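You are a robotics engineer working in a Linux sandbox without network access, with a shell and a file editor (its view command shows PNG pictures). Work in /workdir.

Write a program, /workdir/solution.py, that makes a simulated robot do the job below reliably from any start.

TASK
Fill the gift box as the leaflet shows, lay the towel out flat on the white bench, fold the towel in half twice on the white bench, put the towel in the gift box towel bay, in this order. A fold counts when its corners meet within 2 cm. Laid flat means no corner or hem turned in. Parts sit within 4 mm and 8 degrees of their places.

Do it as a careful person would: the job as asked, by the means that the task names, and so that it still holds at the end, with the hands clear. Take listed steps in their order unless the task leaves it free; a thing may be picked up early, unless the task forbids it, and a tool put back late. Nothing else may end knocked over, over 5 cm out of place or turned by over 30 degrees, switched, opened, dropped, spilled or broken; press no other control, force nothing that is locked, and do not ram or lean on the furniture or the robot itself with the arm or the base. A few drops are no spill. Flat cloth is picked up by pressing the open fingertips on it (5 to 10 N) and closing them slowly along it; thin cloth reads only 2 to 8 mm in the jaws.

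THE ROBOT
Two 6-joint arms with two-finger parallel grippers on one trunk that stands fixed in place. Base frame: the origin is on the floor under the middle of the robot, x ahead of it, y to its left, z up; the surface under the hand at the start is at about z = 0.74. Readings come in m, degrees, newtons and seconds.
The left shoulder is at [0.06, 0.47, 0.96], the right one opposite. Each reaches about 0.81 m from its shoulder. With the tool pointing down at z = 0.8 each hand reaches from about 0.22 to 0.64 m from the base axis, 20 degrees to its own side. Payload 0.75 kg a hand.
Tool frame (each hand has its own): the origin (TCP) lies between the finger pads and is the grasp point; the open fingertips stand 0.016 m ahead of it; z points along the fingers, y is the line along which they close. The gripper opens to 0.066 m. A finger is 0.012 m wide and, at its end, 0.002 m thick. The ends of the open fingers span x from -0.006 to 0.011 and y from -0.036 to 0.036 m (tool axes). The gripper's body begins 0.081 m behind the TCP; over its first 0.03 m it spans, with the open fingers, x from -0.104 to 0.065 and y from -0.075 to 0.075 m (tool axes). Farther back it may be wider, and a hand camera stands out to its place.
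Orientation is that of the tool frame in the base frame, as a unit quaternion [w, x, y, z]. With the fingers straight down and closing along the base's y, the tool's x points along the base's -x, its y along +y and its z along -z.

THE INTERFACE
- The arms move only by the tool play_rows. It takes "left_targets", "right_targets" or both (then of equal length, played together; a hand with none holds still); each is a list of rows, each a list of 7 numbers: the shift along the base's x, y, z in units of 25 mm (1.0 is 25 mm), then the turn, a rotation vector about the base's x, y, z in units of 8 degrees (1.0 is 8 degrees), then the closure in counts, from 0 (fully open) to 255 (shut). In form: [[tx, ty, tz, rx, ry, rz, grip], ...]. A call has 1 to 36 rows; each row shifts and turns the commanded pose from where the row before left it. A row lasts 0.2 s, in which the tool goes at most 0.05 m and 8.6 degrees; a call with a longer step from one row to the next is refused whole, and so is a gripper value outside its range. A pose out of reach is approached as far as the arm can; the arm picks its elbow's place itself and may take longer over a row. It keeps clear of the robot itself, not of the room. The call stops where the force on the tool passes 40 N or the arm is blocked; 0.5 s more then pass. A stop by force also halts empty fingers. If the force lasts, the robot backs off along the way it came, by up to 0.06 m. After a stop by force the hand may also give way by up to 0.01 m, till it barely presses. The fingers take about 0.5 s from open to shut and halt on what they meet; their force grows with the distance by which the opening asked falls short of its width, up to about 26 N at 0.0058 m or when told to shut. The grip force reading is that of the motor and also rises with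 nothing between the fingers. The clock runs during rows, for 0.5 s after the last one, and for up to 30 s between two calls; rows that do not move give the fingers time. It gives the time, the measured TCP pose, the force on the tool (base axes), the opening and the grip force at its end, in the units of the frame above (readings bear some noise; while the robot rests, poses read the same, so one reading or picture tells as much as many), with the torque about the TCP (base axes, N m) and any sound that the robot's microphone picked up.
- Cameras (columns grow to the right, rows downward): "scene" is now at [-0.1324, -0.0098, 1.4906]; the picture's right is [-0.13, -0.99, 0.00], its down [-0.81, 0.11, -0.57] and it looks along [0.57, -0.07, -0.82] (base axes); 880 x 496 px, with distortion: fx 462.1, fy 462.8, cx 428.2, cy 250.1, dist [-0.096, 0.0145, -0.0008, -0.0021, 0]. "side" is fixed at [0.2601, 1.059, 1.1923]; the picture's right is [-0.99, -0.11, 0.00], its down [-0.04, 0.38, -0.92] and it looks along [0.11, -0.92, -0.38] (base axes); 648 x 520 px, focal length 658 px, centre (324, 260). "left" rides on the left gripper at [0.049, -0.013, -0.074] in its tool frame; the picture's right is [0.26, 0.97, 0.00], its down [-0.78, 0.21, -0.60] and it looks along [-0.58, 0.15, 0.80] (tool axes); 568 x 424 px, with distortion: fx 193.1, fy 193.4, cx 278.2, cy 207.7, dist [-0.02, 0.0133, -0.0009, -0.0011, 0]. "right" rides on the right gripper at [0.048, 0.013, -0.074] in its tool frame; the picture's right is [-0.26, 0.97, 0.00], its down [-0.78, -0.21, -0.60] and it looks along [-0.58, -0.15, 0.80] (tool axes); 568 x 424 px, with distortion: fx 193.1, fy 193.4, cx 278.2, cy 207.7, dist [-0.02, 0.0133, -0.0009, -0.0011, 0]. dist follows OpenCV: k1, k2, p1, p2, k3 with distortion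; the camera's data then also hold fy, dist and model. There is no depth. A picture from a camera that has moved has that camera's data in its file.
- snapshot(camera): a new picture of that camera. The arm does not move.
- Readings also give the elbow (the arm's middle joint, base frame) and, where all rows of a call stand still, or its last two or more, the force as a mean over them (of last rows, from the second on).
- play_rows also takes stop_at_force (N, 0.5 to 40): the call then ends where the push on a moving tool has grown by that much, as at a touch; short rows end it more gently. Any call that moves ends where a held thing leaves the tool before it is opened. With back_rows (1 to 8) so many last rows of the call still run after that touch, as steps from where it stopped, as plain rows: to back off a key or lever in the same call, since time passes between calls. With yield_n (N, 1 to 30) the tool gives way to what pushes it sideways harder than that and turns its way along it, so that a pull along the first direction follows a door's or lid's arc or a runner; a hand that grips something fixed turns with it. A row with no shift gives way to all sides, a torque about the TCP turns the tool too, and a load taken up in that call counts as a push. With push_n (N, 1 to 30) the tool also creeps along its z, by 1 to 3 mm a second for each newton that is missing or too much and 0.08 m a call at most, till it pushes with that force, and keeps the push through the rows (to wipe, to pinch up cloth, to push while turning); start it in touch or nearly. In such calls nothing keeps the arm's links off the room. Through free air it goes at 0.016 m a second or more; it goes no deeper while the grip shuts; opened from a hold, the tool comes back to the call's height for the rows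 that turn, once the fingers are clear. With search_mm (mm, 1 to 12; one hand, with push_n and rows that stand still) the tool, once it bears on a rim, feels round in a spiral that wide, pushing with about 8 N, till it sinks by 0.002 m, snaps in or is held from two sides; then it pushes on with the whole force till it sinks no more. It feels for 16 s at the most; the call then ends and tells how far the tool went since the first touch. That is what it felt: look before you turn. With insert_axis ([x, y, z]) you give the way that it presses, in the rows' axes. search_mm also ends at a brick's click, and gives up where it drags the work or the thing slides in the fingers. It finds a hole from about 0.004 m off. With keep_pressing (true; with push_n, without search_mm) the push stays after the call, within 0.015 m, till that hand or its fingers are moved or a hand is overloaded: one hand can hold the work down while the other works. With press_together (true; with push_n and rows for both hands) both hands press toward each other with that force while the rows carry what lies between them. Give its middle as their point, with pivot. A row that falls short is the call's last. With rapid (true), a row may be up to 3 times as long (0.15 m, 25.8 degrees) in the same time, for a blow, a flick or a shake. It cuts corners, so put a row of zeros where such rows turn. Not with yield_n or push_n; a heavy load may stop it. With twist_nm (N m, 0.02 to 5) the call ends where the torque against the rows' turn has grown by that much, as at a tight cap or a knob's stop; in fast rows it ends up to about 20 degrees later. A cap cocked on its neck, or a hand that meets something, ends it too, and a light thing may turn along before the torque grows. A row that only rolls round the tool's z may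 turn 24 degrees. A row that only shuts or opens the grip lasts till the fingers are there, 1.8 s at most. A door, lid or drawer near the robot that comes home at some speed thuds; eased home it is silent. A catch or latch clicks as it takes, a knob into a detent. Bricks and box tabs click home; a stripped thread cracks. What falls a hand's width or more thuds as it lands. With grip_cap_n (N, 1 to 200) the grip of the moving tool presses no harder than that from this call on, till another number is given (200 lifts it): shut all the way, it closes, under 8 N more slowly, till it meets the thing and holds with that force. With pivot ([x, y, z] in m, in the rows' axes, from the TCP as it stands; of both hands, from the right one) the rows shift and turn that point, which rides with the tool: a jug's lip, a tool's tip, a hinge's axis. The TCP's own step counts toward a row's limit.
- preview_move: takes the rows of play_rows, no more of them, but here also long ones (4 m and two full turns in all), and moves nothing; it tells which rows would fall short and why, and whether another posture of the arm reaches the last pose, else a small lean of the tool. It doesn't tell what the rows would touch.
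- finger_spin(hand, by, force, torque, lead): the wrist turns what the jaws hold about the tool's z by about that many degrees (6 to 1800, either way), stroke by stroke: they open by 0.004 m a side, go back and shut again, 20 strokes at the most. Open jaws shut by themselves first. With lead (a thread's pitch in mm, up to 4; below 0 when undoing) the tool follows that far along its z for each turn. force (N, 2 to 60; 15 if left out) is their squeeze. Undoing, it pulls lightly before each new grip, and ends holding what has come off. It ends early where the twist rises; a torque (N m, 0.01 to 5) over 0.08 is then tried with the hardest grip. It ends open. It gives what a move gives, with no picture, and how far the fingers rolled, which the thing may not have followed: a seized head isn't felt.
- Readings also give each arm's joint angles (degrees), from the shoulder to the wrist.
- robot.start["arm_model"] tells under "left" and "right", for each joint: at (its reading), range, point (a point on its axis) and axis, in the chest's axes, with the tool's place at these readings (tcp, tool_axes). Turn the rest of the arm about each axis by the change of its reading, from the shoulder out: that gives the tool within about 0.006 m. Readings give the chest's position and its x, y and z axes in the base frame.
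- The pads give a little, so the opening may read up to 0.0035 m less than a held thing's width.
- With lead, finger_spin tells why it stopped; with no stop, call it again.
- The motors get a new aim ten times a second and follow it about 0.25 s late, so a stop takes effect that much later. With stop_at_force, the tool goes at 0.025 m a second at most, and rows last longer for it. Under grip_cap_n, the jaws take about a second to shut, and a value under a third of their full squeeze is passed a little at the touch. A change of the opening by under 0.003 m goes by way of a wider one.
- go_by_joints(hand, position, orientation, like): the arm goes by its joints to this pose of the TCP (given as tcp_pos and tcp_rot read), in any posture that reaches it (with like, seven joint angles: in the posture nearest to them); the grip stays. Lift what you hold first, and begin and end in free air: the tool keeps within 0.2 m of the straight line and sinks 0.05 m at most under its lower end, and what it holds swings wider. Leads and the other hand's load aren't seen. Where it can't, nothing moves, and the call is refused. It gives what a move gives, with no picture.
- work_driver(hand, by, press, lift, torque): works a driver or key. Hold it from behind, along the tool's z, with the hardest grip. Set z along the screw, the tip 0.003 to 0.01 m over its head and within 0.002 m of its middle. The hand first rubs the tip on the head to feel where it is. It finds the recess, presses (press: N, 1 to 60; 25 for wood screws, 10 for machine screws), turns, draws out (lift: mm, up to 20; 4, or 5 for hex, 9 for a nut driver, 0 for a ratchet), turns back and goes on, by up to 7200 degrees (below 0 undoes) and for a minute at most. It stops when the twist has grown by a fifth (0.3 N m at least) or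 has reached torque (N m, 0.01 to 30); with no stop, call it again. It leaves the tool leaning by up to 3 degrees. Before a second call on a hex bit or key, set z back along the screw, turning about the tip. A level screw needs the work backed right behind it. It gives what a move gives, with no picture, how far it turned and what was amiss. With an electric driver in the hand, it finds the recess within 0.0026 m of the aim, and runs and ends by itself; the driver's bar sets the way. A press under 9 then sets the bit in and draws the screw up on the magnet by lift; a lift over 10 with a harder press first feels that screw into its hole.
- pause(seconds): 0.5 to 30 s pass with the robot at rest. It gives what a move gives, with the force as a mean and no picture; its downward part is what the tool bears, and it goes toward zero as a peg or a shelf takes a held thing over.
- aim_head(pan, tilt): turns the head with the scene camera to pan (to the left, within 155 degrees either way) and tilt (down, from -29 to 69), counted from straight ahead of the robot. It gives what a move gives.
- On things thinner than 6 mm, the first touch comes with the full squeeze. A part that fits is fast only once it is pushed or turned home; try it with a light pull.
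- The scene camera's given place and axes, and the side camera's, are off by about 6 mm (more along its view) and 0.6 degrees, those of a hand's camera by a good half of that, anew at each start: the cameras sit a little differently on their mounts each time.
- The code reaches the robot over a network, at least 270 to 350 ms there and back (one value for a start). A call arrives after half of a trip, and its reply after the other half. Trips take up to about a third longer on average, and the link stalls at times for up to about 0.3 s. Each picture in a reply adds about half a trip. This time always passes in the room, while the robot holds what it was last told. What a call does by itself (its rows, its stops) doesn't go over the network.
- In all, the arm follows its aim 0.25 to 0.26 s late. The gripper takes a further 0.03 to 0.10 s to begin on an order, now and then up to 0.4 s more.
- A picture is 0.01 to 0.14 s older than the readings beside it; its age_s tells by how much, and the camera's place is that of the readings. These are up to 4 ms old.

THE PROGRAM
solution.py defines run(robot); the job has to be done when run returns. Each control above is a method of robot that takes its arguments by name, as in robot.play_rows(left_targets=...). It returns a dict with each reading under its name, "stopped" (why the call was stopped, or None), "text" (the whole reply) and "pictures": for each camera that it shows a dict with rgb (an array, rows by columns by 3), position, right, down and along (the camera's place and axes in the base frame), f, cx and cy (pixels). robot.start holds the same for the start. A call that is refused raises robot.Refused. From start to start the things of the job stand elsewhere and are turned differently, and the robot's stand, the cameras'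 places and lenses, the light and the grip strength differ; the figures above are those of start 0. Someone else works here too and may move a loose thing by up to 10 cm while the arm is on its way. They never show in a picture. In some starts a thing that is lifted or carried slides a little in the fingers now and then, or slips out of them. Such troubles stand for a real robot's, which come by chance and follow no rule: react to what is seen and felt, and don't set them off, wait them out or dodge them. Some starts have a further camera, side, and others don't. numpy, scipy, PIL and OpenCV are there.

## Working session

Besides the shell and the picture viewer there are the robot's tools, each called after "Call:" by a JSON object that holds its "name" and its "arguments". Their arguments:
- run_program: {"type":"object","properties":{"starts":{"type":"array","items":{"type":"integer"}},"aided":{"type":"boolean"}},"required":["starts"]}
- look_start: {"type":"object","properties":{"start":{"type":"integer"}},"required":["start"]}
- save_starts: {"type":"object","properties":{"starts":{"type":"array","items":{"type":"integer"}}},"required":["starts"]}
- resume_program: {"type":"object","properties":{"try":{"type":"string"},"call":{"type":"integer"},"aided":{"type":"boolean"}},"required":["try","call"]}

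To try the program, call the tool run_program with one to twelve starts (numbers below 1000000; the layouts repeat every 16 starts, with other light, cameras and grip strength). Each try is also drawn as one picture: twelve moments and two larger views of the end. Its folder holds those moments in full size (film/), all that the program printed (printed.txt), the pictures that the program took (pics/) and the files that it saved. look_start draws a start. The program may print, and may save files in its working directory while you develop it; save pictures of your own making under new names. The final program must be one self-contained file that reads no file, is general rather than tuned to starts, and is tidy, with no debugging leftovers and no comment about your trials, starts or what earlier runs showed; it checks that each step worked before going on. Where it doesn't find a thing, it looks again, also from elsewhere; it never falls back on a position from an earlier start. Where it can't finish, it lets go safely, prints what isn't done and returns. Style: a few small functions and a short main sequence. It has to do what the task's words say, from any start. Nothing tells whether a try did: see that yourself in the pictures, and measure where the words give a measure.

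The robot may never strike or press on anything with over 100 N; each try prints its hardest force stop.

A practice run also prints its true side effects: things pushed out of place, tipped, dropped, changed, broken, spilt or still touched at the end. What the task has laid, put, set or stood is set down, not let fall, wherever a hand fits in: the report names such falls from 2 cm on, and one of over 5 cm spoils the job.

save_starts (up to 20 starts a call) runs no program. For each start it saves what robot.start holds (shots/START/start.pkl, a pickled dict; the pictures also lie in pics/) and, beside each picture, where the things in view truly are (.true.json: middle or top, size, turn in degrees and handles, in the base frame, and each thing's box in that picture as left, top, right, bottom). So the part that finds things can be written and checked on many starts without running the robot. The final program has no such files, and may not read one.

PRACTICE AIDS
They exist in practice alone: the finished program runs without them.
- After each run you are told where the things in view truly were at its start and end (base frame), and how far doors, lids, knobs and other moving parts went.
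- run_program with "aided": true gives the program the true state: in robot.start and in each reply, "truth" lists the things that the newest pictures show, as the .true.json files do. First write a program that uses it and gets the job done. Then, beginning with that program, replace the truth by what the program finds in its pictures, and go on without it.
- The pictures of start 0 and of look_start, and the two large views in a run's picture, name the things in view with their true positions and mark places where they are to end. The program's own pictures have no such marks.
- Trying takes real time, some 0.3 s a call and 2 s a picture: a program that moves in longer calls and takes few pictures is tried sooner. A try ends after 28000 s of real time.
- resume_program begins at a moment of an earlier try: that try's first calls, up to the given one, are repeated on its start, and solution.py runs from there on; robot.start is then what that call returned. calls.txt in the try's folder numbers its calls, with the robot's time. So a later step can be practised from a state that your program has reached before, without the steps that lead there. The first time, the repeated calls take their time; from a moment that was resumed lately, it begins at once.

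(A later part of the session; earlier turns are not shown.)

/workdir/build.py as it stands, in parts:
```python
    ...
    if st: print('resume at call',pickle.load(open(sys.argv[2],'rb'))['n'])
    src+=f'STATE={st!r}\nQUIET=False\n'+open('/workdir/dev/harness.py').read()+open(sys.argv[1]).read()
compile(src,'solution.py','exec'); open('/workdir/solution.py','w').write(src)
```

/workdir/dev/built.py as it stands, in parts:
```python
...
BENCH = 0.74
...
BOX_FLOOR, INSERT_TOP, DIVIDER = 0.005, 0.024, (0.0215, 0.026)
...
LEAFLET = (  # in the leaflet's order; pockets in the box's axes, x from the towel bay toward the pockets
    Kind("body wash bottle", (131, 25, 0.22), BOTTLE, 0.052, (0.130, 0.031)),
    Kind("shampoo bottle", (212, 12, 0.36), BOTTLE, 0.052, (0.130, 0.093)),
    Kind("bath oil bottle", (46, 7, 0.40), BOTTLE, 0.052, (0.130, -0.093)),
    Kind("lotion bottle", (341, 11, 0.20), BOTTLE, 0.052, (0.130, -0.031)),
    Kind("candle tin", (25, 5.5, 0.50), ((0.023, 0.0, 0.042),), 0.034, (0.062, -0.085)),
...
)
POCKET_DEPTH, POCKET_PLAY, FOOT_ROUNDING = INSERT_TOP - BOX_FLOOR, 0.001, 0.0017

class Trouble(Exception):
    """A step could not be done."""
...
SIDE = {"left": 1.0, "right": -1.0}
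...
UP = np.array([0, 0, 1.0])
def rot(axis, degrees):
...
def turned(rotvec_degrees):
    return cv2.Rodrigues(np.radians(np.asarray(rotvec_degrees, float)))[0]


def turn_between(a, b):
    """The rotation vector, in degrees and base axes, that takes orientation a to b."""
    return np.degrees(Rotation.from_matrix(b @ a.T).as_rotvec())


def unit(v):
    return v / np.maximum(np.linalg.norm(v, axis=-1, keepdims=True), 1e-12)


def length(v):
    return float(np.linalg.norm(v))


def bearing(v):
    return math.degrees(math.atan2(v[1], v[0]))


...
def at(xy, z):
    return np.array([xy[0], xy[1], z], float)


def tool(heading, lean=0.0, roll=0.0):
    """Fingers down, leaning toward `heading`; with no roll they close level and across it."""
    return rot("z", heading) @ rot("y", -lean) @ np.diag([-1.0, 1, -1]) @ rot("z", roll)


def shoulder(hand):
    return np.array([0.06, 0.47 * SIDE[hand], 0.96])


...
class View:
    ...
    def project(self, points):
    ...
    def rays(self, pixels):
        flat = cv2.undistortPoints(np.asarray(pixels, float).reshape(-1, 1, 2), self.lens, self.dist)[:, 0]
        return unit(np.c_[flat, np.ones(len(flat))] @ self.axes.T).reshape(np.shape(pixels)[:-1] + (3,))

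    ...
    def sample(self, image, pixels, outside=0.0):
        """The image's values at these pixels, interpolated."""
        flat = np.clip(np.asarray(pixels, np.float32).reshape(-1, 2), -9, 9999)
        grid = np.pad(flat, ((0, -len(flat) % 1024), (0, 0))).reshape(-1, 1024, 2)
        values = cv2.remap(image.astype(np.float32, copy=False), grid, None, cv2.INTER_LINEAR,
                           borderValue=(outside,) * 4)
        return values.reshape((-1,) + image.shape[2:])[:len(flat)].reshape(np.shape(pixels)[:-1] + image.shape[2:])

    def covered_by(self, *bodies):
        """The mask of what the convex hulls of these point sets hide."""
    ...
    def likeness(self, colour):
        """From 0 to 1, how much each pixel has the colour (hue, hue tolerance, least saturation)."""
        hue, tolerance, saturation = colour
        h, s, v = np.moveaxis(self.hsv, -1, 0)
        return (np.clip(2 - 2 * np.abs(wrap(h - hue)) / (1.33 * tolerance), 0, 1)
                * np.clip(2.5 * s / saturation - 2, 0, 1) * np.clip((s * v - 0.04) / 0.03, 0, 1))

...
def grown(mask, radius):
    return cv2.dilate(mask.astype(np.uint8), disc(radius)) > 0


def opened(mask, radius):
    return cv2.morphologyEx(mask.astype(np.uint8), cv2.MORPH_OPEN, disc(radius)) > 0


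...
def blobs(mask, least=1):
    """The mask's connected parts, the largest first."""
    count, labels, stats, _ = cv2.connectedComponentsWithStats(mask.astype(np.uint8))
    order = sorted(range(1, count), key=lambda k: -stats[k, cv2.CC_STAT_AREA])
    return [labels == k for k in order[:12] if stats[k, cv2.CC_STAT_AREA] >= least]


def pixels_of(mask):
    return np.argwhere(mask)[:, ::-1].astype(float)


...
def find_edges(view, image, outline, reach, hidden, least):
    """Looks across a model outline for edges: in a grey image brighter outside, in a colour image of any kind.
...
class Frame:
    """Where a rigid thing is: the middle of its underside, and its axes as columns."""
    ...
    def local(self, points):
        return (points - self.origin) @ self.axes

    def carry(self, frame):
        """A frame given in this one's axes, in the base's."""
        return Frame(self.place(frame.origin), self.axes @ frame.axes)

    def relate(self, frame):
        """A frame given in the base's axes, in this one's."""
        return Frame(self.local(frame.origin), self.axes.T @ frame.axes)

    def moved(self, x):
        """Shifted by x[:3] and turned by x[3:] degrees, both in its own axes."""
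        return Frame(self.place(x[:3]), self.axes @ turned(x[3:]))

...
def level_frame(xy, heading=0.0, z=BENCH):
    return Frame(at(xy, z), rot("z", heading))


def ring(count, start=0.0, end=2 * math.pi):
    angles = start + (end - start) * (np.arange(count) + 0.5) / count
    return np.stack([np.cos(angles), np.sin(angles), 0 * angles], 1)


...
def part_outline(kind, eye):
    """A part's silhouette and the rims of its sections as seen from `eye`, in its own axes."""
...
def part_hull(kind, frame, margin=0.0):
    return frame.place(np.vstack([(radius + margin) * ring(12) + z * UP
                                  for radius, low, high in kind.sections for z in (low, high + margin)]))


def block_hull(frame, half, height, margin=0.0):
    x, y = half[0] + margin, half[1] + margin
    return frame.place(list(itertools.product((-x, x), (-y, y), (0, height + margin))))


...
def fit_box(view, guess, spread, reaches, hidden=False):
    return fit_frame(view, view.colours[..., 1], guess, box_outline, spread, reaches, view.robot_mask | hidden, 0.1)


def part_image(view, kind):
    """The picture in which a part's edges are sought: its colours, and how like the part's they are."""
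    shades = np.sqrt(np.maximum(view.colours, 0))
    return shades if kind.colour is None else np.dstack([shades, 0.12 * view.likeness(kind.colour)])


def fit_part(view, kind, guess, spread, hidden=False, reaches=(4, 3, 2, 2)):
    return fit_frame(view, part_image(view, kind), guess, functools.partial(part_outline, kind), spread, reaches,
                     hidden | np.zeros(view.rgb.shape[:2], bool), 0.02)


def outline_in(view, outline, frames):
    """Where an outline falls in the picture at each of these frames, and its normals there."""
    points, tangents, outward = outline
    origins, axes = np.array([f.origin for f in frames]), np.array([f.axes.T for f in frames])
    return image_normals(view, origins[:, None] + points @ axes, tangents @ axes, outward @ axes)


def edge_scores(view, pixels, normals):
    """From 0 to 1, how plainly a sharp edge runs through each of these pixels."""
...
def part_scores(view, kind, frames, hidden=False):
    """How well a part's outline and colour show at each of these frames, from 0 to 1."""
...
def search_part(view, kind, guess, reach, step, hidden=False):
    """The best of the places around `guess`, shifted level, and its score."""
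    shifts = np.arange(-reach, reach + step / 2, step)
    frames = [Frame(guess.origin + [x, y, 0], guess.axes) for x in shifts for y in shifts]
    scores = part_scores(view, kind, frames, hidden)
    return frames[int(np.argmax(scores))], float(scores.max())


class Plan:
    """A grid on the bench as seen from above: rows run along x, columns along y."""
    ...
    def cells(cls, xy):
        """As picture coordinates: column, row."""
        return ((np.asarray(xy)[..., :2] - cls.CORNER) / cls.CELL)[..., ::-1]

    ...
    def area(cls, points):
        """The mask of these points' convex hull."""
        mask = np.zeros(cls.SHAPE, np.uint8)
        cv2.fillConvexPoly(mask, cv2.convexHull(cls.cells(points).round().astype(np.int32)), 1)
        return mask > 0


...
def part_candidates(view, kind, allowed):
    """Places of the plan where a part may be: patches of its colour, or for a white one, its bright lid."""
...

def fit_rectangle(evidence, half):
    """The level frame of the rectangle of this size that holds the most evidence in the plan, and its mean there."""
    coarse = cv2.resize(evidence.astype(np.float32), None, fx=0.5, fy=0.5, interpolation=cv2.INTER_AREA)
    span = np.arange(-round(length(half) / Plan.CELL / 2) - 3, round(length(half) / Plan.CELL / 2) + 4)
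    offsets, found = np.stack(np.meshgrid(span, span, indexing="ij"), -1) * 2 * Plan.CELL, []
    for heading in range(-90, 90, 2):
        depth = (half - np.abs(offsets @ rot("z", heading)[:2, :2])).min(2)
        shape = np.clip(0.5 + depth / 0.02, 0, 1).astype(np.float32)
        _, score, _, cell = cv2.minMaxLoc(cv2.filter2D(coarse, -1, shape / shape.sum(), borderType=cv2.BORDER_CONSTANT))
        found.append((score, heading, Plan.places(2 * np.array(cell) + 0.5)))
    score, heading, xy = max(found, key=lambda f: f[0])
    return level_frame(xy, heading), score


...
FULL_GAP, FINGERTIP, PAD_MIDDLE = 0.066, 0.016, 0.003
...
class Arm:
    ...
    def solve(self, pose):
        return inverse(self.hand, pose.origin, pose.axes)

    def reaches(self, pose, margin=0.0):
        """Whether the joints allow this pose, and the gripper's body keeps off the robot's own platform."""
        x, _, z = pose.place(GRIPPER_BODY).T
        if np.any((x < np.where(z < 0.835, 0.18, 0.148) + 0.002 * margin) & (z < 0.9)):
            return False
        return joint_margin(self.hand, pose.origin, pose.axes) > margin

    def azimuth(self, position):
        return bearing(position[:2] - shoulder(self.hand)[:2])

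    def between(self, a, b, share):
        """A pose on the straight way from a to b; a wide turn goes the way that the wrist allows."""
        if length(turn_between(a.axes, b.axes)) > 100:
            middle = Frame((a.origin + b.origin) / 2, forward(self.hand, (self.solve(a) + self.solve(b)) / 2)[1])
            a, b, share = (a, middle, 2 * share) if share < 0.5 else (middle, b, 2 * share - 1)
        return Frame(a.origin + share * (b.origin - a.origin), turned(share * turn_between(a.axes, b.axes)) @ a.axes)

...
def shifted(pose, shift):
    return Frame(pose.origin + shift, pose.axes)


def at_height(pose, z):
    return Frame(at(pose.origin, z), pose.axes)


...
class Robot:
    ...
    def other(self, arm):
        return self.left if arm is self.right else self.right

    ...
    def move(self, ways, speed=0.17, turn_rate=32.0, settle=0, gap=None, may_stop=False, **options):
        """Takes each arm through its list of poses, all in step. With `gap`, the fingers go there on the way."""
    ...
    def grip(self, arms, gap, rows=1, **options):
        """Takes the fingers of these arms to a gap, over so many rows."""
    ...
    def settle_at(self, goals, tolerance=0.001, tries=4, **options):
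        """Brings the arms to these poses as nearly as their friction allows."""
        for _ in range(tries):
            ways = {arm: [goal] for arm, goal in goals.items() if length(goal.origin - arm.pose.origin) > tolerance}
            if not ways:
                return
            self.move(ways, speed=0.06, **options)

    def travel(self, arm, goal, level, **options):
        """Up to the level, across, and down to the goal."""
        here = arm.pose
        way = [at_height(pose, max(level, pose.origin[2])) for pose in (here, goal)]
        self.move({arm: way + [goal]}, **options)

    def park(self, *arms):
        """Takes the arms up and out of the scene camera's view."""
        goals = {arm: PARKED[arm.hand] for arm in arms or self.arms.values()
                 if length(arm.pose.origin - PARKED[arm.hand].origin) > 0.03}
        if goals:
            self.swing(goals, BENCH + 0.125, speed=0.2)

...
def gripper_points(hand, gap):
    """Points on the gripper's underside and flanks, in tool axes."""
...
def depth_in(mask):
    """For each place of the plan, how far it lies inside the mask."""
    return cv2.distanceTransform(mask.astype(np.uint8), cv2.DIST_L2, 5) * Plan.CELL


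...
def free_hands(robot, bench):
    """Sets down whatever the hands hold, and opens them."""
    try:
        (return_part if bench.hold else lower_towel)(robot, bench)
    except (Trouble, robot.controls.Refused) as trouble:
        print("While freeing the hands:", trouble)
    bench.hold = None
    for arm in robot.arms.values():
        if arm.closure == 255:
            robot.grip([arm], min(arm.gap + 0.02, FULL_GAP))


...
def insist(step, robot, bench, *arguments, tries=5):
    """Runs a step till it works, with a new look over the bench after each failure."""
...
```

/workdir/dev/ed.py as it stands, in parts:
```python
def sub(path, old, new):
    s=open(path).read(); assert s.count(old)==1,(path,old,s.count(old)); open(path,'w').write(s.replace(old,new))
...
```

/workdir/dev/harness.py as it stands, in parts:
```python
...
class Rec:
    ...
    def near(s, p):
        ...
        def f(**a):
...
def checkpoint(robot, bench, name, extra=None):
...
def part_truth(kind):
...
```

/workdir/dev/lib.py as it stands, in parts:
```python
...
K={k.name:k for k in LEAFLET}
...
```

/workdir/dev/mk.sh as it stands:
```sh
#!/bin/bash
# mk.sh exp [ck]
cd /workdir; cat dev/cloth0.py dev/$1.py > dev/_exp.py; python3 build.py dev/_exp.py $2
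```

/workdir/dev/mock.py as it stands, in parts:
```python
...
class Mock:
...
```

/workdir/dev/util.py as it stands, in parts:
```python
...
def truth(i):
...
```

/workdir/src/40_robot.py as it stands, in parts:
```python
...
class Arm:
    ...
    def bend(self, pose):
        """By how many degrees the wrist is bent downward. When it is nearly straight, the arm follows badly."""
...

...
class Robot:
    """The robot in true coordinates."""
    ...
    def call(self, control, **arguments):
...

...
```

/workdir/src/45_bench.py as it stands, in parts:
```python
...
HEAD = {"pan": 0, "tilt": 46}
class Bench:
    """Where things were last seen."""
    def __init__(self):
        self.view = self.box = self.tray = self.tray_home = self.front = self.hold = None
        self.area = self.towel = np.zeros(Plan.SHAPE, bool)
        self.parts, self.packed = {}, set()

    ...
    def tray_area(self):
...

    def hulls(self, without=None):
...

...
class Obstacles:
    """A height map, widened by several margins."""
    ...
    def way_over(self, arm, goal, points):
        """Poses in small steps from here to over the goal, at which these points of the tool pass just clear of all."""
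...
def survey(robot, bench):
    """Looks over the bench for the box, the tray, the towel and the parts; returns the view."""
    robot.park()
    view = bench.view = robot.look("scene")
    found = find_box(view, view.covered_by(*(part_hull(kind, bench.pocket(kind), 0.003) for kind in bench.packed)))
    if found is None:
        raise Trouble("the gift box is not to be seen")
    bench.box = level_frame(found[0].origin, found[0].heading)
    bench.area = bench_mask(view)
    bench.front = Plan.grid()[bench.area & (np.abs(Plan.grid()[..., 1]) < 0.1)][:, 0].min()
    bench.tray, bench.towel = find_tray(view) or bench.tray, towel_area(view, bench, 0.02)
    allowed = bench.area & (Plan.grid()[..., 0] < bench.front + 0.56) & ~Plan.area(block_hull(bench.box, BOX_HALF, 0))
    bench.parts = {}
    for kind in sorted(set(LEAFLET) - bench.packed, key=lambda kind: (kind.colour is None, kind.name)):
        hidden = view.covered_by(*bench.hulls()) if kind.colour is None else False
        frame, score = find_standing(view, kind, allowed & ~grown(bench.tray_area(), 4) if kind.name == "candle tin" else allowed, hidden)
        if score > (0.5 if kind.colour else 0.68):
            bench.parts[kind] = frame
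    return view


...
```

```bash
cd /workdir; cat > src/50_parts.py <<'E'
# ---------------------------------------------------------------- moving a part

OVER_PARTS = BENCH + 0.115  # a TCP at this height passes over every part
PACKING_LEANS, RELAY_LEANS = (0, 8, 15, 20, 25, 30), (0, 10, 20, 30, 35, 40, 46, 52, 58, -46, -52, -58)
SLIDES = np.array(list(itertools.product(np.arange(-24, 24.1, 1.5), np.arange(-0.036, 0.0051, 0.001))))  # degrees, m


@dataclass
class Hold:
    """A part in the fingers: its frame in tool axes, the tool's lean on it, and its edges as they first showed."""
    arm: Arm
    kind: Kind
    frame: Frame
    lean: float
    edges: tuple = None

    def check(self):
        if not 2 * self.kind.sections[-1][0] - 0.005 < self.arm.gap < 2 * self.kind.radius + 0.002:
            raise Trouble(f"the {self.kind.name} is not in the fingers")


def on_bench(frame):
    return frame.axes[2, 2] > 0.999 and frame.origin[2] < BENCH + 0.001


def holding_pose(kind, frame, axes):
    """The tool, turned to these axes, with its pads on a part."""
    return Frame(frame.place([0, 0, kind.held_at]) - axes @ [PAD_MIDDLE, 0, 0.007], axes)


def tool_for(held, goal, like):
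    """The tool's pose that brings a held part to the goal, with the fingers closing the same way as in `like`."""
    axes = goal.axes @ held.axes.T
    axes = rot("z", bearing(like[:, 1]) - bearing(axes[:, 1])) @ axes
    return Frame(goal.origin - axes @ held.origin, axes)


def best_grip(arm, kind, frame, lean, play, obstacles):
    """The cost and the pose of the roomiest grip on a part with this lean to its axis; None if there is none."""
    points, options = gripper_points(arm.hand, min(2 * kind.radius + play, FULL_GAP)), []
    for heading in range(0, 360, 10):
        pose = holding_pose(kind, frame, frame.axes @ tool(heading, lean))
        if arm.reaches(pose, 1.5) and arm.bend(pose) > 12 and arm.reaches(at_height(pose, OVER_PARTS + 0.06), 1.5):
            room = obstacles.room(pose.place(points))
            if room:
                options.append((abs(arm.solve(pose)[5]) / 100 + (4, 1.5, 0.5, 0)[room - 1], pose))
    return min(options, key=lambda option: option[0], default=None)


def easy_way(arm, start, goal):
    poses = [shifted(arm.between(start, goal, share), 0.04 * UP) for share in np.linspace(0, 1, 12)]
    return all(arm.reaches(pose) and arm.bend(pose) > 8 for pose in poses)


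def plan_carry(arm, kind, start, goal, obstacles, leans):
    """The lean, and the tool's axes at either end, with which this arm takes a part to the goal; None if it can't."""
    options = []
    for lean in leans:
        take = best_grip(arm, kind, start, lean, 0.022, obstacles)
        put = take and best_grip(arm, kind, goal, lean, 0.008, obstacles)
        if put and easy_way(arm, take[1], put[1]):
            options.append((take[0] + put[0] + (max(abs(lean) - 8, 4) / 18) ** 2, lean, take[1].axes, put[1].axes))
    return min(options, key=lambda option: option[0])[1:] if options else None


def free_spots(bench, kind):
    """Free places for a part that both arms reach, the best first."""
    free, grid = depth_in(bench.area & (bench.heights(kind) == 0)), Plan.grid()
    reach = np.maximum(*(np.linalg.norm(grid - shoulder(hand)[:2], axis=2) for hand in SIDE))
    worth = (np.minimum(free, 0.08) - 0.6 * np.maximum(reach, 0.55) - 9 * (free < 0.045)).astype(np.float32)
    for _ in range(12):
        cell = cv2.minMaxLoc(worth)[3]
        cv2.circle(worth, cell, 14, -9, -1)
        yield level_frame(Plan.places(cell))


def locate_part(robot, arm, kind, guess, reach, spread):
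    """Finds an upright part near the guess with the hand's camera."""
    view = robot.look(arm.hand)
    frame, score = search_part(view, kind, guess, reach, 0.001 + reach / 30, view.robot_mask)
    frame, share, _ = fit_part(view, kind, frame, spread, view.robot_mask)
    print("  located", kind.name, (frame.origin - guess.origin) * 1000, round(score, 2), round(share, 2))  # DEBUG
    if score + share < 0.9:
        raise Trouble(f"the {kind.name} is not where it was seen")
    return frame


def centred(kind, held):
    """How a part that stands so between the open fingers sits once they have shut on it, in tool axes."""
    axis = unit(held.axes[:, 2] * [1, 0, 1])
    return Frame(held.place([0, 0, kind.held_at]) * [1, 0, 1] - kind.held_at * axis,
                 np.array([np.cross([0, 1, 0], axis), [0, 1, 0], axis]).T)


def fingers_before(view, kind):
    return view.robot_mask if kind.colour is None else view.robot_mask & (view.likeness(kind.colour) < 0.3)


def refit_held(view, hold):
    """The held part's frame in tool axes, brought a little nearer to what the view shows."""
    pose, spread = hold.arm.pose, (0.0005, 0.0005, 0.0005, 0.4, 0.4, 1e-3)
    return pose.relate(fit_part(view, hold.kind, pose.carry(hold.frame), spread, fingers_before(view, hold.kind), (2, 2))[0])


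def trace_edges(view, hold):
    """Notes where the held part's edges show, so that a later view can tell whether it has slid."""
    hold.frame = refit_held(view, hold)
    frame = hold.arm.pose.carry(hold.frame)
    points, tangents, outward = part_outline(hold.kind, frame.local(view.eye))
    outline = frame.place(points), tangents @ frame.axes.T, outward @ frame.axes.T
    edges, _, good = find_edges(view, part_image(view, hold.kind), outline, 5, fingers_before(view, hold.kind), 0.025)
    seen = view.eye + view.rays(edges) * np.linalg.norm(outline[0] - view.eye, axis=1, keepdims=True)
    if good.sum() > 10:
        hold.edges = frame.local(seen)[good], tangents[good], outward[good]
    print("  traced", good.sum(), part_truth(hold.kind))  # DEBUG


def follow_slide(view, hold):
    """Corrects the held part's frame if it has plainly slid or swung in the fingers."""
    if hold.edges is None:
        return
    pose, frames = hold.arm.pose, []
    before = pose.carry(hold.frame)
    pivot = before.place([0, 0, hold.kind.held_at])
    for swing, slide in SLIDES:
        turn = turned(swing * pose.axes[:, 1])
        frames.append(Frame(pivot + turn @ (before.origin - pivot) + slide * UP, turn @ before.axes))
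    size = np.abs(SLIDES) @ (0.003, 4)
    scores = edge_scores(view, *outline_in(view, hold.edges, frames)).mean(1) - size
    print("  held", SLIDES[np.argmax(scores)], scores.max().round(2), scores[size < 0.011].max().round(2), "SLID" * bool(scores.max() > scores[size < 0.011].max() + 0.08), part_truth(hold.kind))  # DEBUG
    if scores.max() > scores[size < 0.011].max() + 0.08:
        hold.frame = pose.relate(frames[np.argmax(scores)])


def pick_part(robot, arm, bench, kind, lean, axes):
    """Grips a part. One that stands on the bench is looked at from above, and again between the fingers."""
    frame, standing = bench.parts[kind], on_bench(bench.parts[kind])
    robot.travel(arm, at_height(holding_pose(kind, frame, axes), OVER_PARTS), OVER_PARTS + 0.02, settle=1,
                 gap=min(2 * kind.radius + 0.022, FULL_GAP))
    if standing:
        frame = level_frame(locate_part(robot, arm, kind, frame, 0.015, (0.002, 0.002, 0.0007, 0.3, 0.3, 1e-3)).origin)
    goal = holding_pose(kind, frame, axes)
    robot.move({arm: [at_height(goal, arm.pose.origin[2] - 0.004), goal]}, speed=0.06)
    robot.settle_at({arm: goal}, 0.0015, 2)
    if standing:
        frame = locate_part(robot, arm, kind, frame, 0.006, (0.002, 0.002, 0.003, 1, 1, 1e-3))
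        robot.settle_at({arm: holding_pose(kind, frame, axes)}, 0.002, 2)
    hold = Hold(arm, kind, centred(kind, arm.pose.relate(frame)), lean)
    robot.grip([arm], 0.0, rows=3)
    hold.check()
    bench.hold = hold
    del bench.parts[kind]
    trace_edges(robot.look(arm.hand), hold)


def carry_part(robot, bench, goal, like):
    """Carries the held part in stages, just clear of what lies on the way, till it hangs over the goal."""
    hold, arm, obstacles = bench.hold, bench.hold.arm, Obstacles(bench.heights())
    for _ in range(20):
        gap, points = arm.gap, np.vstack([gripper_points(arm.hand, arm.gap), part_hull(hold.kind, hold.frame)])
        way = obstacles.way_over(arm, tool_for(hold.frame, goal, like), points)
        stage = way if len(way) < 16 else way[:11]
        robot.move({arm: stage}, speed=0.12)
        hold.check()
        if abs(arm.gap - gap) > 0.002:
            follow_slide(robot.look(arm.hand), hold)
        elif stage is way:
            return
    raise Trouble(f"the {hold.kind.name} could not be carried")


def let_go_of_part(robot, bench):
    hold, bench.hold = bench.hold, None
    robot.grip([hold.arm], 2 * hold.kind.radius + 0.008)
    robot.move({hold.arm: [at_height(hold.arm.pose, OVER_PARTS)]}, speed=0.1)


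def stand_part(robot, bench, spot, like):
    """Carries the held part to a spot on the bench and sets it down."""
    hold, arm = bench.hold, bench.hold.arm
    carry_part(robot, bench, spot, like)
    follow_slide(robot.look(arm.hand), hold)
    for height, speed in ((0.015, 0.06), (0.005, 0.04), (-0.001, 0.03), (-0.001, 0.03)):
        robot.move({arm: [tool_for(hold.frame, shifted(spot, height * UP), like)]}, speed=speed)
    bench.parts[hold.kind] = level_frame(arm.pose.place(hold.frame.origin))
    print("  stood", bench.parts[hold.kind].origin, robot.look(arm.hand) and part_truth(hold.kind))  # DEBUG
    let_go_of_part(robot, bench)


def set_part_aside(robot, bench):
    """Stands the part that is still in the fingers on a free spot."""
    hold, obstacles = bench.hold, Obstacles(bench.heights())
    hold.check()
    for spot in free_spots(bench, hold.kind):
        put = best_grip(hold.arm, hold.kind, spot, hold.lean, 0.008, obstacles)
        if put and easy_way(hold.arm, hold.arm.pose, put[1]):
            return stand_part(robot, bench, spot, put[1].axes)
    raise Trouble(f"there is no free spot for the {hold.kind.name}")


def relay_part(robot, bench, kind, obstacles):
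    """Stands a part on a spot from which the right hand can take it to its pocket."""
    for spot in free_spots(bench, kind):
        if plan_carry(robot.right, kind, spot, bench.pocket(kind), obstacles, PACKING_LEANS[:4]):
            ways = [(way, arm) for arm in robot.arms.values()
                    if (way := plan_carry(arm, kind, bench.parts[kind], spot, obstacles, RELAY_LEANS))]
            if ways:
                (lean, take, put), arm = min(ways, key=lambda option: abs(option[0][0]))
                print("relay", kind.name, arm.hand, lean, spot.origin)  # DEBUG
                robot.park(robot.other(arm))
                pick_part(robot, arm, bench, kind, lean, take)
                stand_part(robot, bench, spot, put)
                return robot.park(robot.left)
    raise Trouble(f"neither hand has a way to take the {kind.name}")


E
cat > src/55_pack.py <<'E'
# ---------------------------------------------------------------- filling the box

ASIDES = 0.002 * np.array([(0, 0), (0, 0), (1, 0), (-1, 0), (0, 1), (0, -1), (2, 0), (-2, 0)])  # ahead, sideways


def see_box(view, bench, hulls):
    """The box as this view shows it."""
    hidden, guess = view.covered_by(*bench.hulls(), *hulls), level_frame(bench.box.origin, bench.box.heading)
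    box, share, edges = fit_box(view, guess, (0.004, 0.004, 0.003, 0.7, 0.7, 1.5), (8, 6, 4, 3, 2), hidden)
    print("  box", (box.origin - bench.box.origin) * 1000, turn_between(bench.box.axes, box.axes), round(share, 2), len(edges[0]))  # DEBUG
    if share < 0.5 or len(edges[0]) < 14:
        raise Trouble("the gift box is not where it was seen")
    return box


def line_up(robot, bench, like, aside):
    """Brings the held part's foot just over its pocket by the hand's camera; returns its frame in tool axes."""
    hold, arm, bias = bench.hold, bench.hold.arm, np.zeros(3)
    for look in range(7):
        view = robot.look(arm.hand)
        follow_slide(view, hold)
        seen = refit_held(view, hold)
        bench.box = see_box(view, bench, [part_hull(hold.kind, arm.pose.carry(seen), 0.002)])
        goal = shifted(bench.pocket(hold.kind), aside @ [np.cross(like[:, 1], UP), like[:, 1]])
        off = goal.local(arm.pose.place(seen.origin))
        print("  off", off * 1000)  # DEBUG
        if length(off[:2]) < 0.0012 + 0.0002 * look and POCKET_DEPTH < off[2] < POCKET_DEPTH + 0.009:
            break
        for _ in range(3):
            robot.move({arm: [tool_for(seen, goal.moved(np.r_[bias + (POCKET_DEPTH + height) * UP, 0, 0, 0]), like)
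                              for height in (0.016, 0.005)]}, speed=0.04)
            off = goal.local(arm.pose.place(seen.origin)) * [1, 1, 0]
            print("    came", off * 1000)  # DEBUG
            if length(off) < 0.001:
                break
            bias = np.clip(bias - 0.6 * off, -0.003, 0.003)
    return seen


def lower_part(robot, arm, pocket, held):
    """Lowers the part in small steps, pressing on nothing; tells whether it got to the pocket's floor."""
    start = arm.pose
    first = pocket.local(start.place(held.origin))[2]
    for height in np.r_[POCKET_DEPTH + np.arange(0.001, -0.007, -0.0015), np.arange(0.009, -0.003, -0.0035)]:
        robot.move({arm: [shifted(start, (height - first) * pocket.axes[:, 2])]}, speed=0.02)
        reached = pocket.local(arm.pose.place(held.origin))
        print("  step", round(height * 1000, 1), reached * 1000, arm.force)  # DEBUG
        if reached[2] > height + 0.0028:
            break
    return reached[2] < 0.006


def insert_part(robot, bench, like):
    """Puts the held part in its pocket; where it meets the rim, lifts it and tries again a little aside."""
    arm, kind = bench.hold.arm, bench.hold.kind
    for aside in ASIDES:
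        seen = line_up(robot, bench, like, aside)
        if lower_part(robot, arm, bench.pocket(kind), seen):
            return bench.hold.check()
        below = bench.pocket(kind).local(arm.pose.place(seen.origin))[2]
        robot.move({arm: [shifted(arm.pose, (POCKET_DEPTH + 0.014 - below) * UP)]}, speed=0.04)
    raise Trouble(f"the {kind.name} does not go into its pocket")


def in_pocket(view, bench, kind):
    """Whether this view shows the part down in its pocket."""
    pocket = bench.pocket(kind)
    nearer = [hull for hull in bench.hulls(kind) if length(hull.mean(0) - view.eye) < length(pocket.origin - view.eye)]
    hidden = fingers_before(view, kind) | view.covered_by(*nearer)
    down, up = (search_part(view, kind, shifted(pocket, z * UP), 0.003, 0.001, hidden)[1] for z in (0, POCKET_DEPTH))
    print("  packed", kind.name, round(down, 2), round(up, 2), part_truth(kind))  # DEBUG
    return down > max(up, 0.45)


def views_of(robot, place):
    """Two close views of a place, from either side, by the nearer hand."""
    arm, views = robot.right if place[1] < 0.03 else robot.left, []
    robot.park(robot.other(arm))
    for turn in (-40, 40):
        poses = [Frame(at(place, BENCH + 0.02) - 0.15 * axes[:, 2], axes)
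                 for lean in range(20, 46, 5) for axes in [tool(arm.azimuth(place) + turn * (1 - lean / 70), lean)]]
        poses.append(Frame(at(place, BENCH + 0.17), tool(arm.azimuth(place) + turn)))
        pose = next((pose for pose in poses if arm.reaches(pose, 2) and arm.bend(pose) > 12), None)
        if pose:
            robot.travel(arm, pose, OVER_PARTS + 0.02, settle=1, gap=FULL_GAP)
            views.append(robot.look(arm.hand))
    return views


def rested(kind, frame, heights):
    """The frame, set upright on the bench if it is nearly so, and lifted out of the bench or the box's floor."""
    middle = frame.place([0, 0, kind.height / 2])
    floor = BENCH + BOX_FLOOR * heights[Plan.area(middle + 0.004 * ring(6))].any()
    if frame.axes[2, 2] > 0.94 and floor == BENCH:
        return level_frame(middle)
    return shifted(frame, max(floor - part_hull(kind, frame)[:, 2].min(), 0) * UP)


def seek_part(robot, bench, kind):
    """Looks closely for a part that may stand or lie anywhere, and notes it as packed if it is in its pocket."""
    bench.parts.pop(kind, None)
    allowed = bench.area & (Plan.grid()[..., 0] < bench.front + 0.56) & ~(grown(bench.tray_area(), 4) & (kind is CANDLE))
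    pocket, heights = bench.pocket(kind), bench.heights()
    for place in (*itertools.islice(part_candidates(bench.view, kind, allowed), 2), bench.lost, pocket.origin):
        views = views_of(robot, place)
        frame = views and (fit_silhouette(views, kind, place) if kind.colour else search_raised(views, kind, place, heights))
        print("  sought", place[:2], frame and (frame.place([0, 0, kind.height / 2]), frame.axes[:, 2]), robot.controls.truth.get(kind.name))  # DEBUG
        if frame:
            if length(pocket.local(frame.place([0, 0, kind.height / 2]))[:2]) < 0.007 and frame.axes[2, 2] > 0.99:
                bench.box = see_box(views[-1], bench, [part_hull(kind, pocket, 0.002)])
                if in_pocket(views[-1], bench, kind):
                    return bench.packed.add(kind)
            bench.parts[kind] = rested(kind, frame, heights)
            return
    raise Trouble(f"the {kind.name} is not to be seen")


def pack_part(robot, bench, kind):
    """Takes a part to its pocket, by way of a nearer spot if need be. After a failure it is first sought anew."""
    if kind in bench.tried or kind not in bench.parts:
        seek_part(robot, bench, kind)
    bench.tried.add(kind)
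    if kind in bench.packed:
        return
    arm, obstacles = robot.right, Obstacles(bench.heights(kind))
    for _ in range(2):
        start = bench.parts[kind]
        way = on_bench(start) and plan_carry(arm, kind, start, bench.pocket(kind), obstacles, PACKING_LEANS)
        if way:
            break
        relay_part(robot, bench, kind, obstacles)
    else:
        raise Trouble(f"the right hand has no way to take the {kind.name}")
    lean, take, put = way
    print(kind.name, f"({lean}, ")  # DEBUG
    pick_part(robot, arm, bench, kind, lean, take)
    carry_part(robot, bench, bench.pocket(kind), put)
    insert_part(robot, bench, put)
    let_go_of_part(robot, bench)
    if not in_pocket(robot.look(arm.hand), bench, kind):
        raise Trouble(f"the {kind.name} does not seem to sit in its pocket")
    bench.packed.add(kind)


E
grep -h "  packed" runs/04[012]_*/printed.txt | awk '{for(i=1;i<=NF;i++) if($i ~ /^0\.[0-9]+$/){print $2,$i,$(i+1);break}}' | awk '{print $1,$2,$3,$2-$3}' | sort -k4 -n | head -14; echo; grep -h "  packed" runs/04[12]_*/printed.txt | awk '{for(i=1;i<=NF;i++) if($i ~ /^0\.[0-9]+$/){print $2,$i,$(i+1);break}}' | sort -k2 -n | head -8
PYTHONPATH=dev python3 - <<'E'
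from ed import *
sub('src/30_things.py','''def fit_rectangle(''','''def search_raised(views, kind, near, heights):
    """An upright part near a place, on whatever stands there or in any pocket; None if the views don't show it."""
    steps = np.arange(-0.06, 0.061, 0.003)
    places = near[:2] + np.array(list(itertools.product(steps, steps)))
    levels = views[0].sample(heights, Plan.cells(places))
    frames = [level_frame(xy, z=BENCH + z) for xy, level in zip(places, levels) for z in {level, min(level, BOX_FLOOR)}]
    scores = np.mean([part_scores(view, kind, frames, view.robot_mask) for view in views], 0)
    print("  raised", scores.max())  # DEBUG
    return frames[int(np.argmax(scores))] if scores.max() > 0.4 else None


def fit_silhouette(views, kind, near):
    """A coloured part in any attitude near a place, by how far its colour reaches each way; None if it isn't there."""
    fan, extents = ring(16)[:, :2].T, {}
    for view in views:
        around = view.covered_by(block_hull(level_frame(near), (0.07, 0.07), 0.09))
        patches = blobs(opened(view.likeness(kind.colour) > 0.5, 2) & around, 60)
        if len(patches) == 0:
            return None
        extents[view] = (pixels_of(sum(p for p in patches if p.sum() > 0.12 * patches[0].sum())) @ fan).max(0) + 0.5

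    def frame_at(x):
        axes = turned([*x[3:], 0])
        return Frame(at(near, BENCH) + x[:3] / 1000 - axes[:, 2] * kind.height / 2, axes)

    def misses(x):
        hull = part_hull(kind, frame_at(x))
        beyond = np.concatenate([(view.project(hull) @ fan).max(0) - extent for view, extent in extents.items()])
        return np.r_[beyond * np.where(beyond > 0, 0.6, 1), 1000 * min(hull[:, 2].min() - BENCH, 0)]

    starts = [(0, 0, 500 * kind.height, 0, 0)] + [(0, 0, 1000 * kind.radius, *turn[:2]) for turn in 90 * ring(6)]
    best = min((least_squares(misses, start, loss="soft_l1", max_nfev=40) for start in starts), key=lambda fit: fit.cost)
    print("  silhouette", round(best.cost, 1))  # DEBUG
    return frame_at(best.x) if best.cost < 30 * len(views) else None


def fit_rectangle(''')
sub('src/05_job.py','POCKET_DEPTH, POCKET_PLAY','CANDLE = LEAFLET[4]\nPOCKET_DEPTH, POCKET_PLAY')
sub('src/45_bench.py','kind.name == "candle tin"','kind is CANDLE')
sub('src/45_bench.py','self.parts, self.packed = {}, set()','self.parts, self.packed, self.tried, self.lost = {}, set(), set(), np.array([0.4, 0.0])')
sub('src/90_main.py','(return_part if','(set_part_aside if')
sub('src/90_main.py','''    bench.hold = None
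''','''    if bench.hold:
        bench.lost, bench.hold = bench.hold.arm.pose.origin, None
''')
sub('dev/harness.py',"'hold')","'hold', 'tried')")
E
cat > dev/t30.py <<'E'
from lib import *
import built,time
V=views('042_start19'); ns=[n for n in V if n>=128 and V[n].camera=='right']; k=K['body wash bottle']; print(ns)
for a,b in zip(ns,ns[1:]):
    t=V[b].truth[k.name]; t0=time.time(); f=fit_silhouette([V[a],V[b]],k,np.array(t['centre'])+[0.02,-0.01,0])
    print(a,b,f and ((f.place([0,0,k.height/2])-t['centre'])*1000,f.axes[:,2]),t['yaw'],t.get('tilt'),round(time.time()-t0,2))
print(t)
E
cd dev; python3 t30.py
```

```text
[ 0.8 2.635 -1.835
[ 0.64 1.95 -1.31
[ 0.254 1.164 -0.91
[ 0.305 0.33 -0.025
body 0.2 0.2 0
hand 0.44 0.4 0.04
body 0.53 0.46 0.07
bath 0.59 0.47 0.12
lotion 0.52 0.39 0.13
[-0.337 0.14 ] 0.14
shampoo 0.64 0.5 0.14
hand 0.76 0.59 0.17
bath 0.74 0.56 0.18
bath 0.75 0.57 0.18

body 0.2 0.2
hand 0.44 0.4
lotion 0.52 0.39
body 0.53 0.46
lotion 0.53 0.3
lotion 0.53 0.33
lotion 0.53 0.35
shampoo 0.53 0.33
[128, 132, 136, 144, 148, 156, 160]
  silhouette 2.8
128 132 (array([4.503, 1.114, 0.158]), array([-0.867,  0.499, -0.007])) -120.0 90 0.18
  silhouette 2.4
132 136 (array([ 4.555,  1.427, -0.151]), array([-0.861,  0.508, -0.021])) -120.0 90 0.17
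  silhouette 2.0
136 144 (array([ 4.473,  1.434, -0.11 ]), array([-0.861,  0.508, -0.024])) -120.0 90 0.18
  silhouette 2.2
144 148 (array([ 4.173,  1.312, -0.088]), array([-0.862,  0.506, -0.029])) -120.0 90 0.17
  silhouette 2.7
148 156 (array([4.234, 1.18 , 0.139]), array([-0.867,  0.498, -0.009])) -120.0 90 0.16
  silhouette 1.6
156 160 (array([4.317, 0.538, 1.921]), array([-0.879,  0.472,  0.061])) -120.0 90 0.15
{'name': 'body wash bottle', 'centre': [0.352, 0.011, 0.755], 'size': [0.03, 0.03, 0.082], 'yaw': -120.0, 'tilt': 90, 'foot_top_z': [0.739, 0.771]}
```

```bash
cd /workdir; sed -i 's/best.cost < 30 \* len/best.cost < 20 * len/' src/30_things.py; cat > dev/e_drop.py <<'E'
QUIET = True
def experiment(robot, bench, extra):
    global insert_part
    robot.call("aim_head", **HEAD); insist(calibrate, robot, bench)
    seed = int(abs(robot.controls.truth['gift box']['yaw'] * 7 + 1000 * robot.controls.truth['gift box']['centre'][1])); rng = np.random.default_rng(seed)
    real = insert_part
    for kind, where in ((LEAFLET[0], 'bench'), (LEAFLET[1], rng.choice(['insert', 'bay', 'insert'])), (LEAFLET[rng.integers(4, 7)], rng.choice(['insert', 'bay', 'wall']))):
        def dropper(robot, bench, like):
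            global insert_part
            insert_part = real; arm = robot.right
            spot = {'bench': next(free_spots(bench, kind)).origin + [0, -0.05, 0], 'insert': bench.box.place([*rng.uniform((0.05, -0.1), (0.12, 0.1)), 0]), 'bay': bench.box.place([*rng.uniform((-0.1, -0.07), (-0.04, 0.07)), 0]), 'wall': bench.box.place([0.015, rng.uniform(-0.08, 0.08), 0])}[where]
            like = rot('z', arm.azimuth(spot) - arm.azimuth(arm.pose.origin)) @ like
            carry_part(robot, bench, level_frame(spot), like)
            if kind.height > 0.07 and where != 'insert':
                robot.move({arm: [Frame(arm.pose.origin, turned(28 * rot('z', rng.uniform(0, 360))[:, 0]) @ arm.pose.axes)]}, may_stop=True)
            robot.call('play_rows', right_targets=[[0, 0, 0, 0, 0, 0, 0]] * 3); arm.closure = 0
            robot.move({arm: [at_height(arm.pose, 0.92)]}, may_stop=True)
            print('DROPPED', kind.name, where, spot)
            raise Trouble('dropped')
        insert_part = dropper
        try: insist(pack_part, robot, bench, kind)
        except Trouble as t: print('GAVE UP', t)
        checkpoint(robot, bench, f"p{len(bench.packed)}")
        insert_part = real
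E
dev/mk.sh e_drop; cat > dev/t31.py <<'E'
from mock import *
import time
V=views('042_start19'); c=Mock(); r=Robot(c); b=Bench(); n=[k for k in V if k<=21][-1]; r.look=lambda cam:V[n]
survey(r,b); built.locate_part=lambda robot,arm,kind,g,*a:g; built.trace_edges=lambda *a:None; built.follow_slide=lambda *a:None; built.refit_held=lambda v,h:h.frame; built.see_box=lambda v,b,h:b.box; built.in_pocket=lambda *a:True
import io,contextlib
for k in LEAFLET:
    c.held=2*k.radius-0.0014; t0=time.time(); s=io.StringIO()
    with contextlib.redirect_stdout(s): pack_part(r,b,k)
    print([l for l in s.getvalue().splitlines() if l[0]!=' '],c.n,round(time.time()-t0,1))
k=LEAFLET[0]; b.packed.discard(k); c.held=0.0286
for place in ((0.35,0.0),(0.45,-0.15),(0.58,-0.35),(0.5,0.2)):
  out=[]
  for h in range(0,360,45):
    ax=turned(90*rot('z',h)[:,1]); b.parts[k]=Frame(at(place,BENCH+0.015+0.005*(place[1]<-0.3))-0.041*ax[:,2],ax); t0=time.time(); s=io.StringIO()
    try:
        with contextlib.redirect_stdout(s): relay_part(r,b,k,Obstacles(b.heights(k)))
        out.append(' '.join([l for l in s.getvalue().splitlines() if l[0]!=' '][0].split()[4:6])+f' {time.time()-t0:.0f}s')
    except Trouble as t: out.append(str(t)[:22]+f' {time.time()-t0:.0f}s'); b.hold=None; r.park()
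  print(place,out)
for p in ((0.3,-0.5),(0.66,-0.2),(0.65,0.2),(0.28,0.0),(0.66,0.0)): print(p,len(views_of(r,np.array(p))))
E
cd dev; python3 t31.py
```

```text
Traceback (most recent call last):
  File "/workdir/dev/t31.py", line 8, in <module>
    with contextlib.redirect_stdout(s): pack_part(r,b,k)
                                        ~~~~~~~~~^^^^^^^
  File "/workdir/dev/built.py", line 1401, in pack_part
    insert_part(robot, bench, put)
    ~~~~~~~~~~~^^^^^^^^^^^^^^^^^^^
  File "/workdir/dev/built.py", line 1325, in insert_part
    raise Trouble(f"the {kind.name} does not go into its pocket")
built.Trouble: the body wash bottle does not go into its pocket
```

```bash
cd /workdir/dev; sed -i 's/built.in_pocket=lambda \*a:True/built.in_pocket=lambda *a:True; built.lower_part=lambda *a:True/' t31.py; python3 t31.py
```

```text
['relay body wash bottle left 40 [0.32  0.027 0.74 ]', 'body wash bottle (0, '] 51 0.5
['relay shampoo bottle left 0 [0.32  0.027 0.74 ]', 'shampoo bottle (0, '] 103 0.6
['bath oil bottle (0, '] 135 0.2
['lotion bottle (20, '] 169 0.2
['relay candle tin left 0 [ 0.318 -0.015  0.74 ]', 'candle tin (8, '] 219 0.6
['relay hand cream jar left 30 [ 0.318 -0.015  0.74 ]', 'hand cream jar (0, '] 272 0.5
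['bath salt jar (8, '] 305 0.2
(0.35, 0.0) ['neither hand has a way 1s', 'left -46 0s', 'left -58 0s', 'left -58 0s', 'left 46 0s', 'left -58 0s', 'right -58 0s', 'right -46 0s']
(0.45, -0.15) ['neither hand has a way 1s', 'neither hand has a way 1s', 'neither hand has a way 1s', 'right -46 0s', 'right -58 0s', 'neither hand has a way 1s', 'right -52 0s', 'right -58 0s']
(0.58, -0.35) ['neither hand has a way 1s', 'neither hand has a way 1s', 'right -52 0s', 'right -52 0s', 'neither hand has a way 1s', 'right -52 0s', 'right -52 0s', 'neither hand has a way 1s']
(0.5, 0.2) ['neither hand has a way 1s', 'left -52 0s', 'neither hand has a way 1s', 'neither hand has a way 1s', 'left -58 0s', 'left -46 0s', 'neither hand has a way 1s', 'neither hand has a way 1s']
(0.3, -0.5) 2
(0.66, -0.2) 2
(0.65, 0.2) 2
(0.28, 0.0) 2
(0.66, 0.0) 2
```

```bash
cd /workdir/dev; cat > t32.py <<'E'
from mock import *
V=views('042_start19'); c=Mock(); r=Robot(c); b=Bench(); n=[k for k in V if k<=21][-1]; r.look=lambda cam:V[n]
survey(r,b); k=LEAFLET[0]
for q in LEAFLET[1:4]: b.parts.pop(q); b.packed.add(q)
for place in ((0.35,0.0),(0.45,-0.12),(0.58,-0.35),(0.5,0.1),(0.6,-0.1)):
  print(place)
  for h in range(0,360,45):
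    ax=turned(90*rot('z',h)[:,1]); f=b.parts[k]=Frame(at(place,BENCH+0.015+0.005*(place[1]<-0.3))-0.041*ax[:,2],ax); o=Obstacles(b.heights(k)); spots=list(free_spots(b,k)); out=[]
    for arm in (r.left,r.right):
      for lean in (46,58,70,-46,-58,-66):
        t=best_grip(arm,k,f,lean,0.022,o)
        if t:
            ps=[p for s in spots if (p:=best_grip(arm,k,s,lean,0.008,o))]
            out.append(f'{arm.hand[0]}{lean}:{len(ps)}/{sum(easy_way(arm,t[1],p[1]) for p in ps)}')
    print('  ',h,*out)
E
python3 t32.py
```

```text
(0.35, 0.0)
   0
   45 l70:12/12 l-46:12/12 l-58:12/12 l-66:0/0
   90 l58:12/12 l70:12/12 l-58:12/12 l-66:0/0
   135 l70:12/12 l-58:12/12 l-66:0/0 r70:12/12 r-58:12/12 r-66:0/0
   180 l46:12/12 l58:12/12 l70:12/12 l-46:12/12 l-58:12/12 l-66:0/0 r46:12/12 r58:12/12 r70:12/12 r-46:12/12 r-58:12/12 r-66:0/0
   225 l70:12/12 l-58:12/12 l-66:0/0 r70:12/12 r-58:12/12 r-66:0/0
   270 r70:12/12 r-58:12/12 r-66:0/0
   315 r70:12/12 r-46:12/12 r-58:12/12 r-66:0/0
(0.45, -0.12)
   0
   45
   90 r70:12/12
   135 l-46:12/12 r70:12/12 r-46:12/12 r-58:12/12 r-66:0/0
   180 r70:12/12 r-58:12/12 r-66:0/0
   225 r-66:0/0
   270 r58:12/12 r70:12/12 r-46:12/12 r-58:12/12 r-66:0/0
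   315 r70:12/12 r-46:12/12 r-58:12/12 r-66:0/0
(0.58, -0.35)
   0
   45
   90 r58:12/12 r70:12/12 r-58:12/12 r-66:0/0
   135 r70:12/12 r-46:12/12 r-58:12/12 r-66:0/0
   180 r70:12/12 r-66:0/0
   225 r70:12/12 r-58:12/12 r-66:0/0
   270 r70:12/12 r-46:12/12 r-58:12/12 r-66:0/0
   315 r70:12/12 r-66:0/0
(0.5, 0.1)
   0
   45 l70:12/12 l-58:12/12 l-66:0/0
   90 l46:12/12 l58:12/12 l70:12/12 l-46:12/12 l-58:12/12 l-66:0/0
   135 l-58:12/12 l-66:0/0
   180 l58:12/12 l70:12/12 l-58:12/12 l-66:0/0
   225 l70:12/12 l-46:12/12 l-58:12/12 l-66:0/0 r-46:12/12
   270
   315
(0.6, -0.1)
   0
   45
   90
   135
   180 r46:12/12 r58:12/12 r70:12/10 r-46:12/12 r-58:12/12 r-66:0/0
   225 r70:12/12 r-58:12/12 r-66:0/0
   270
   315
```

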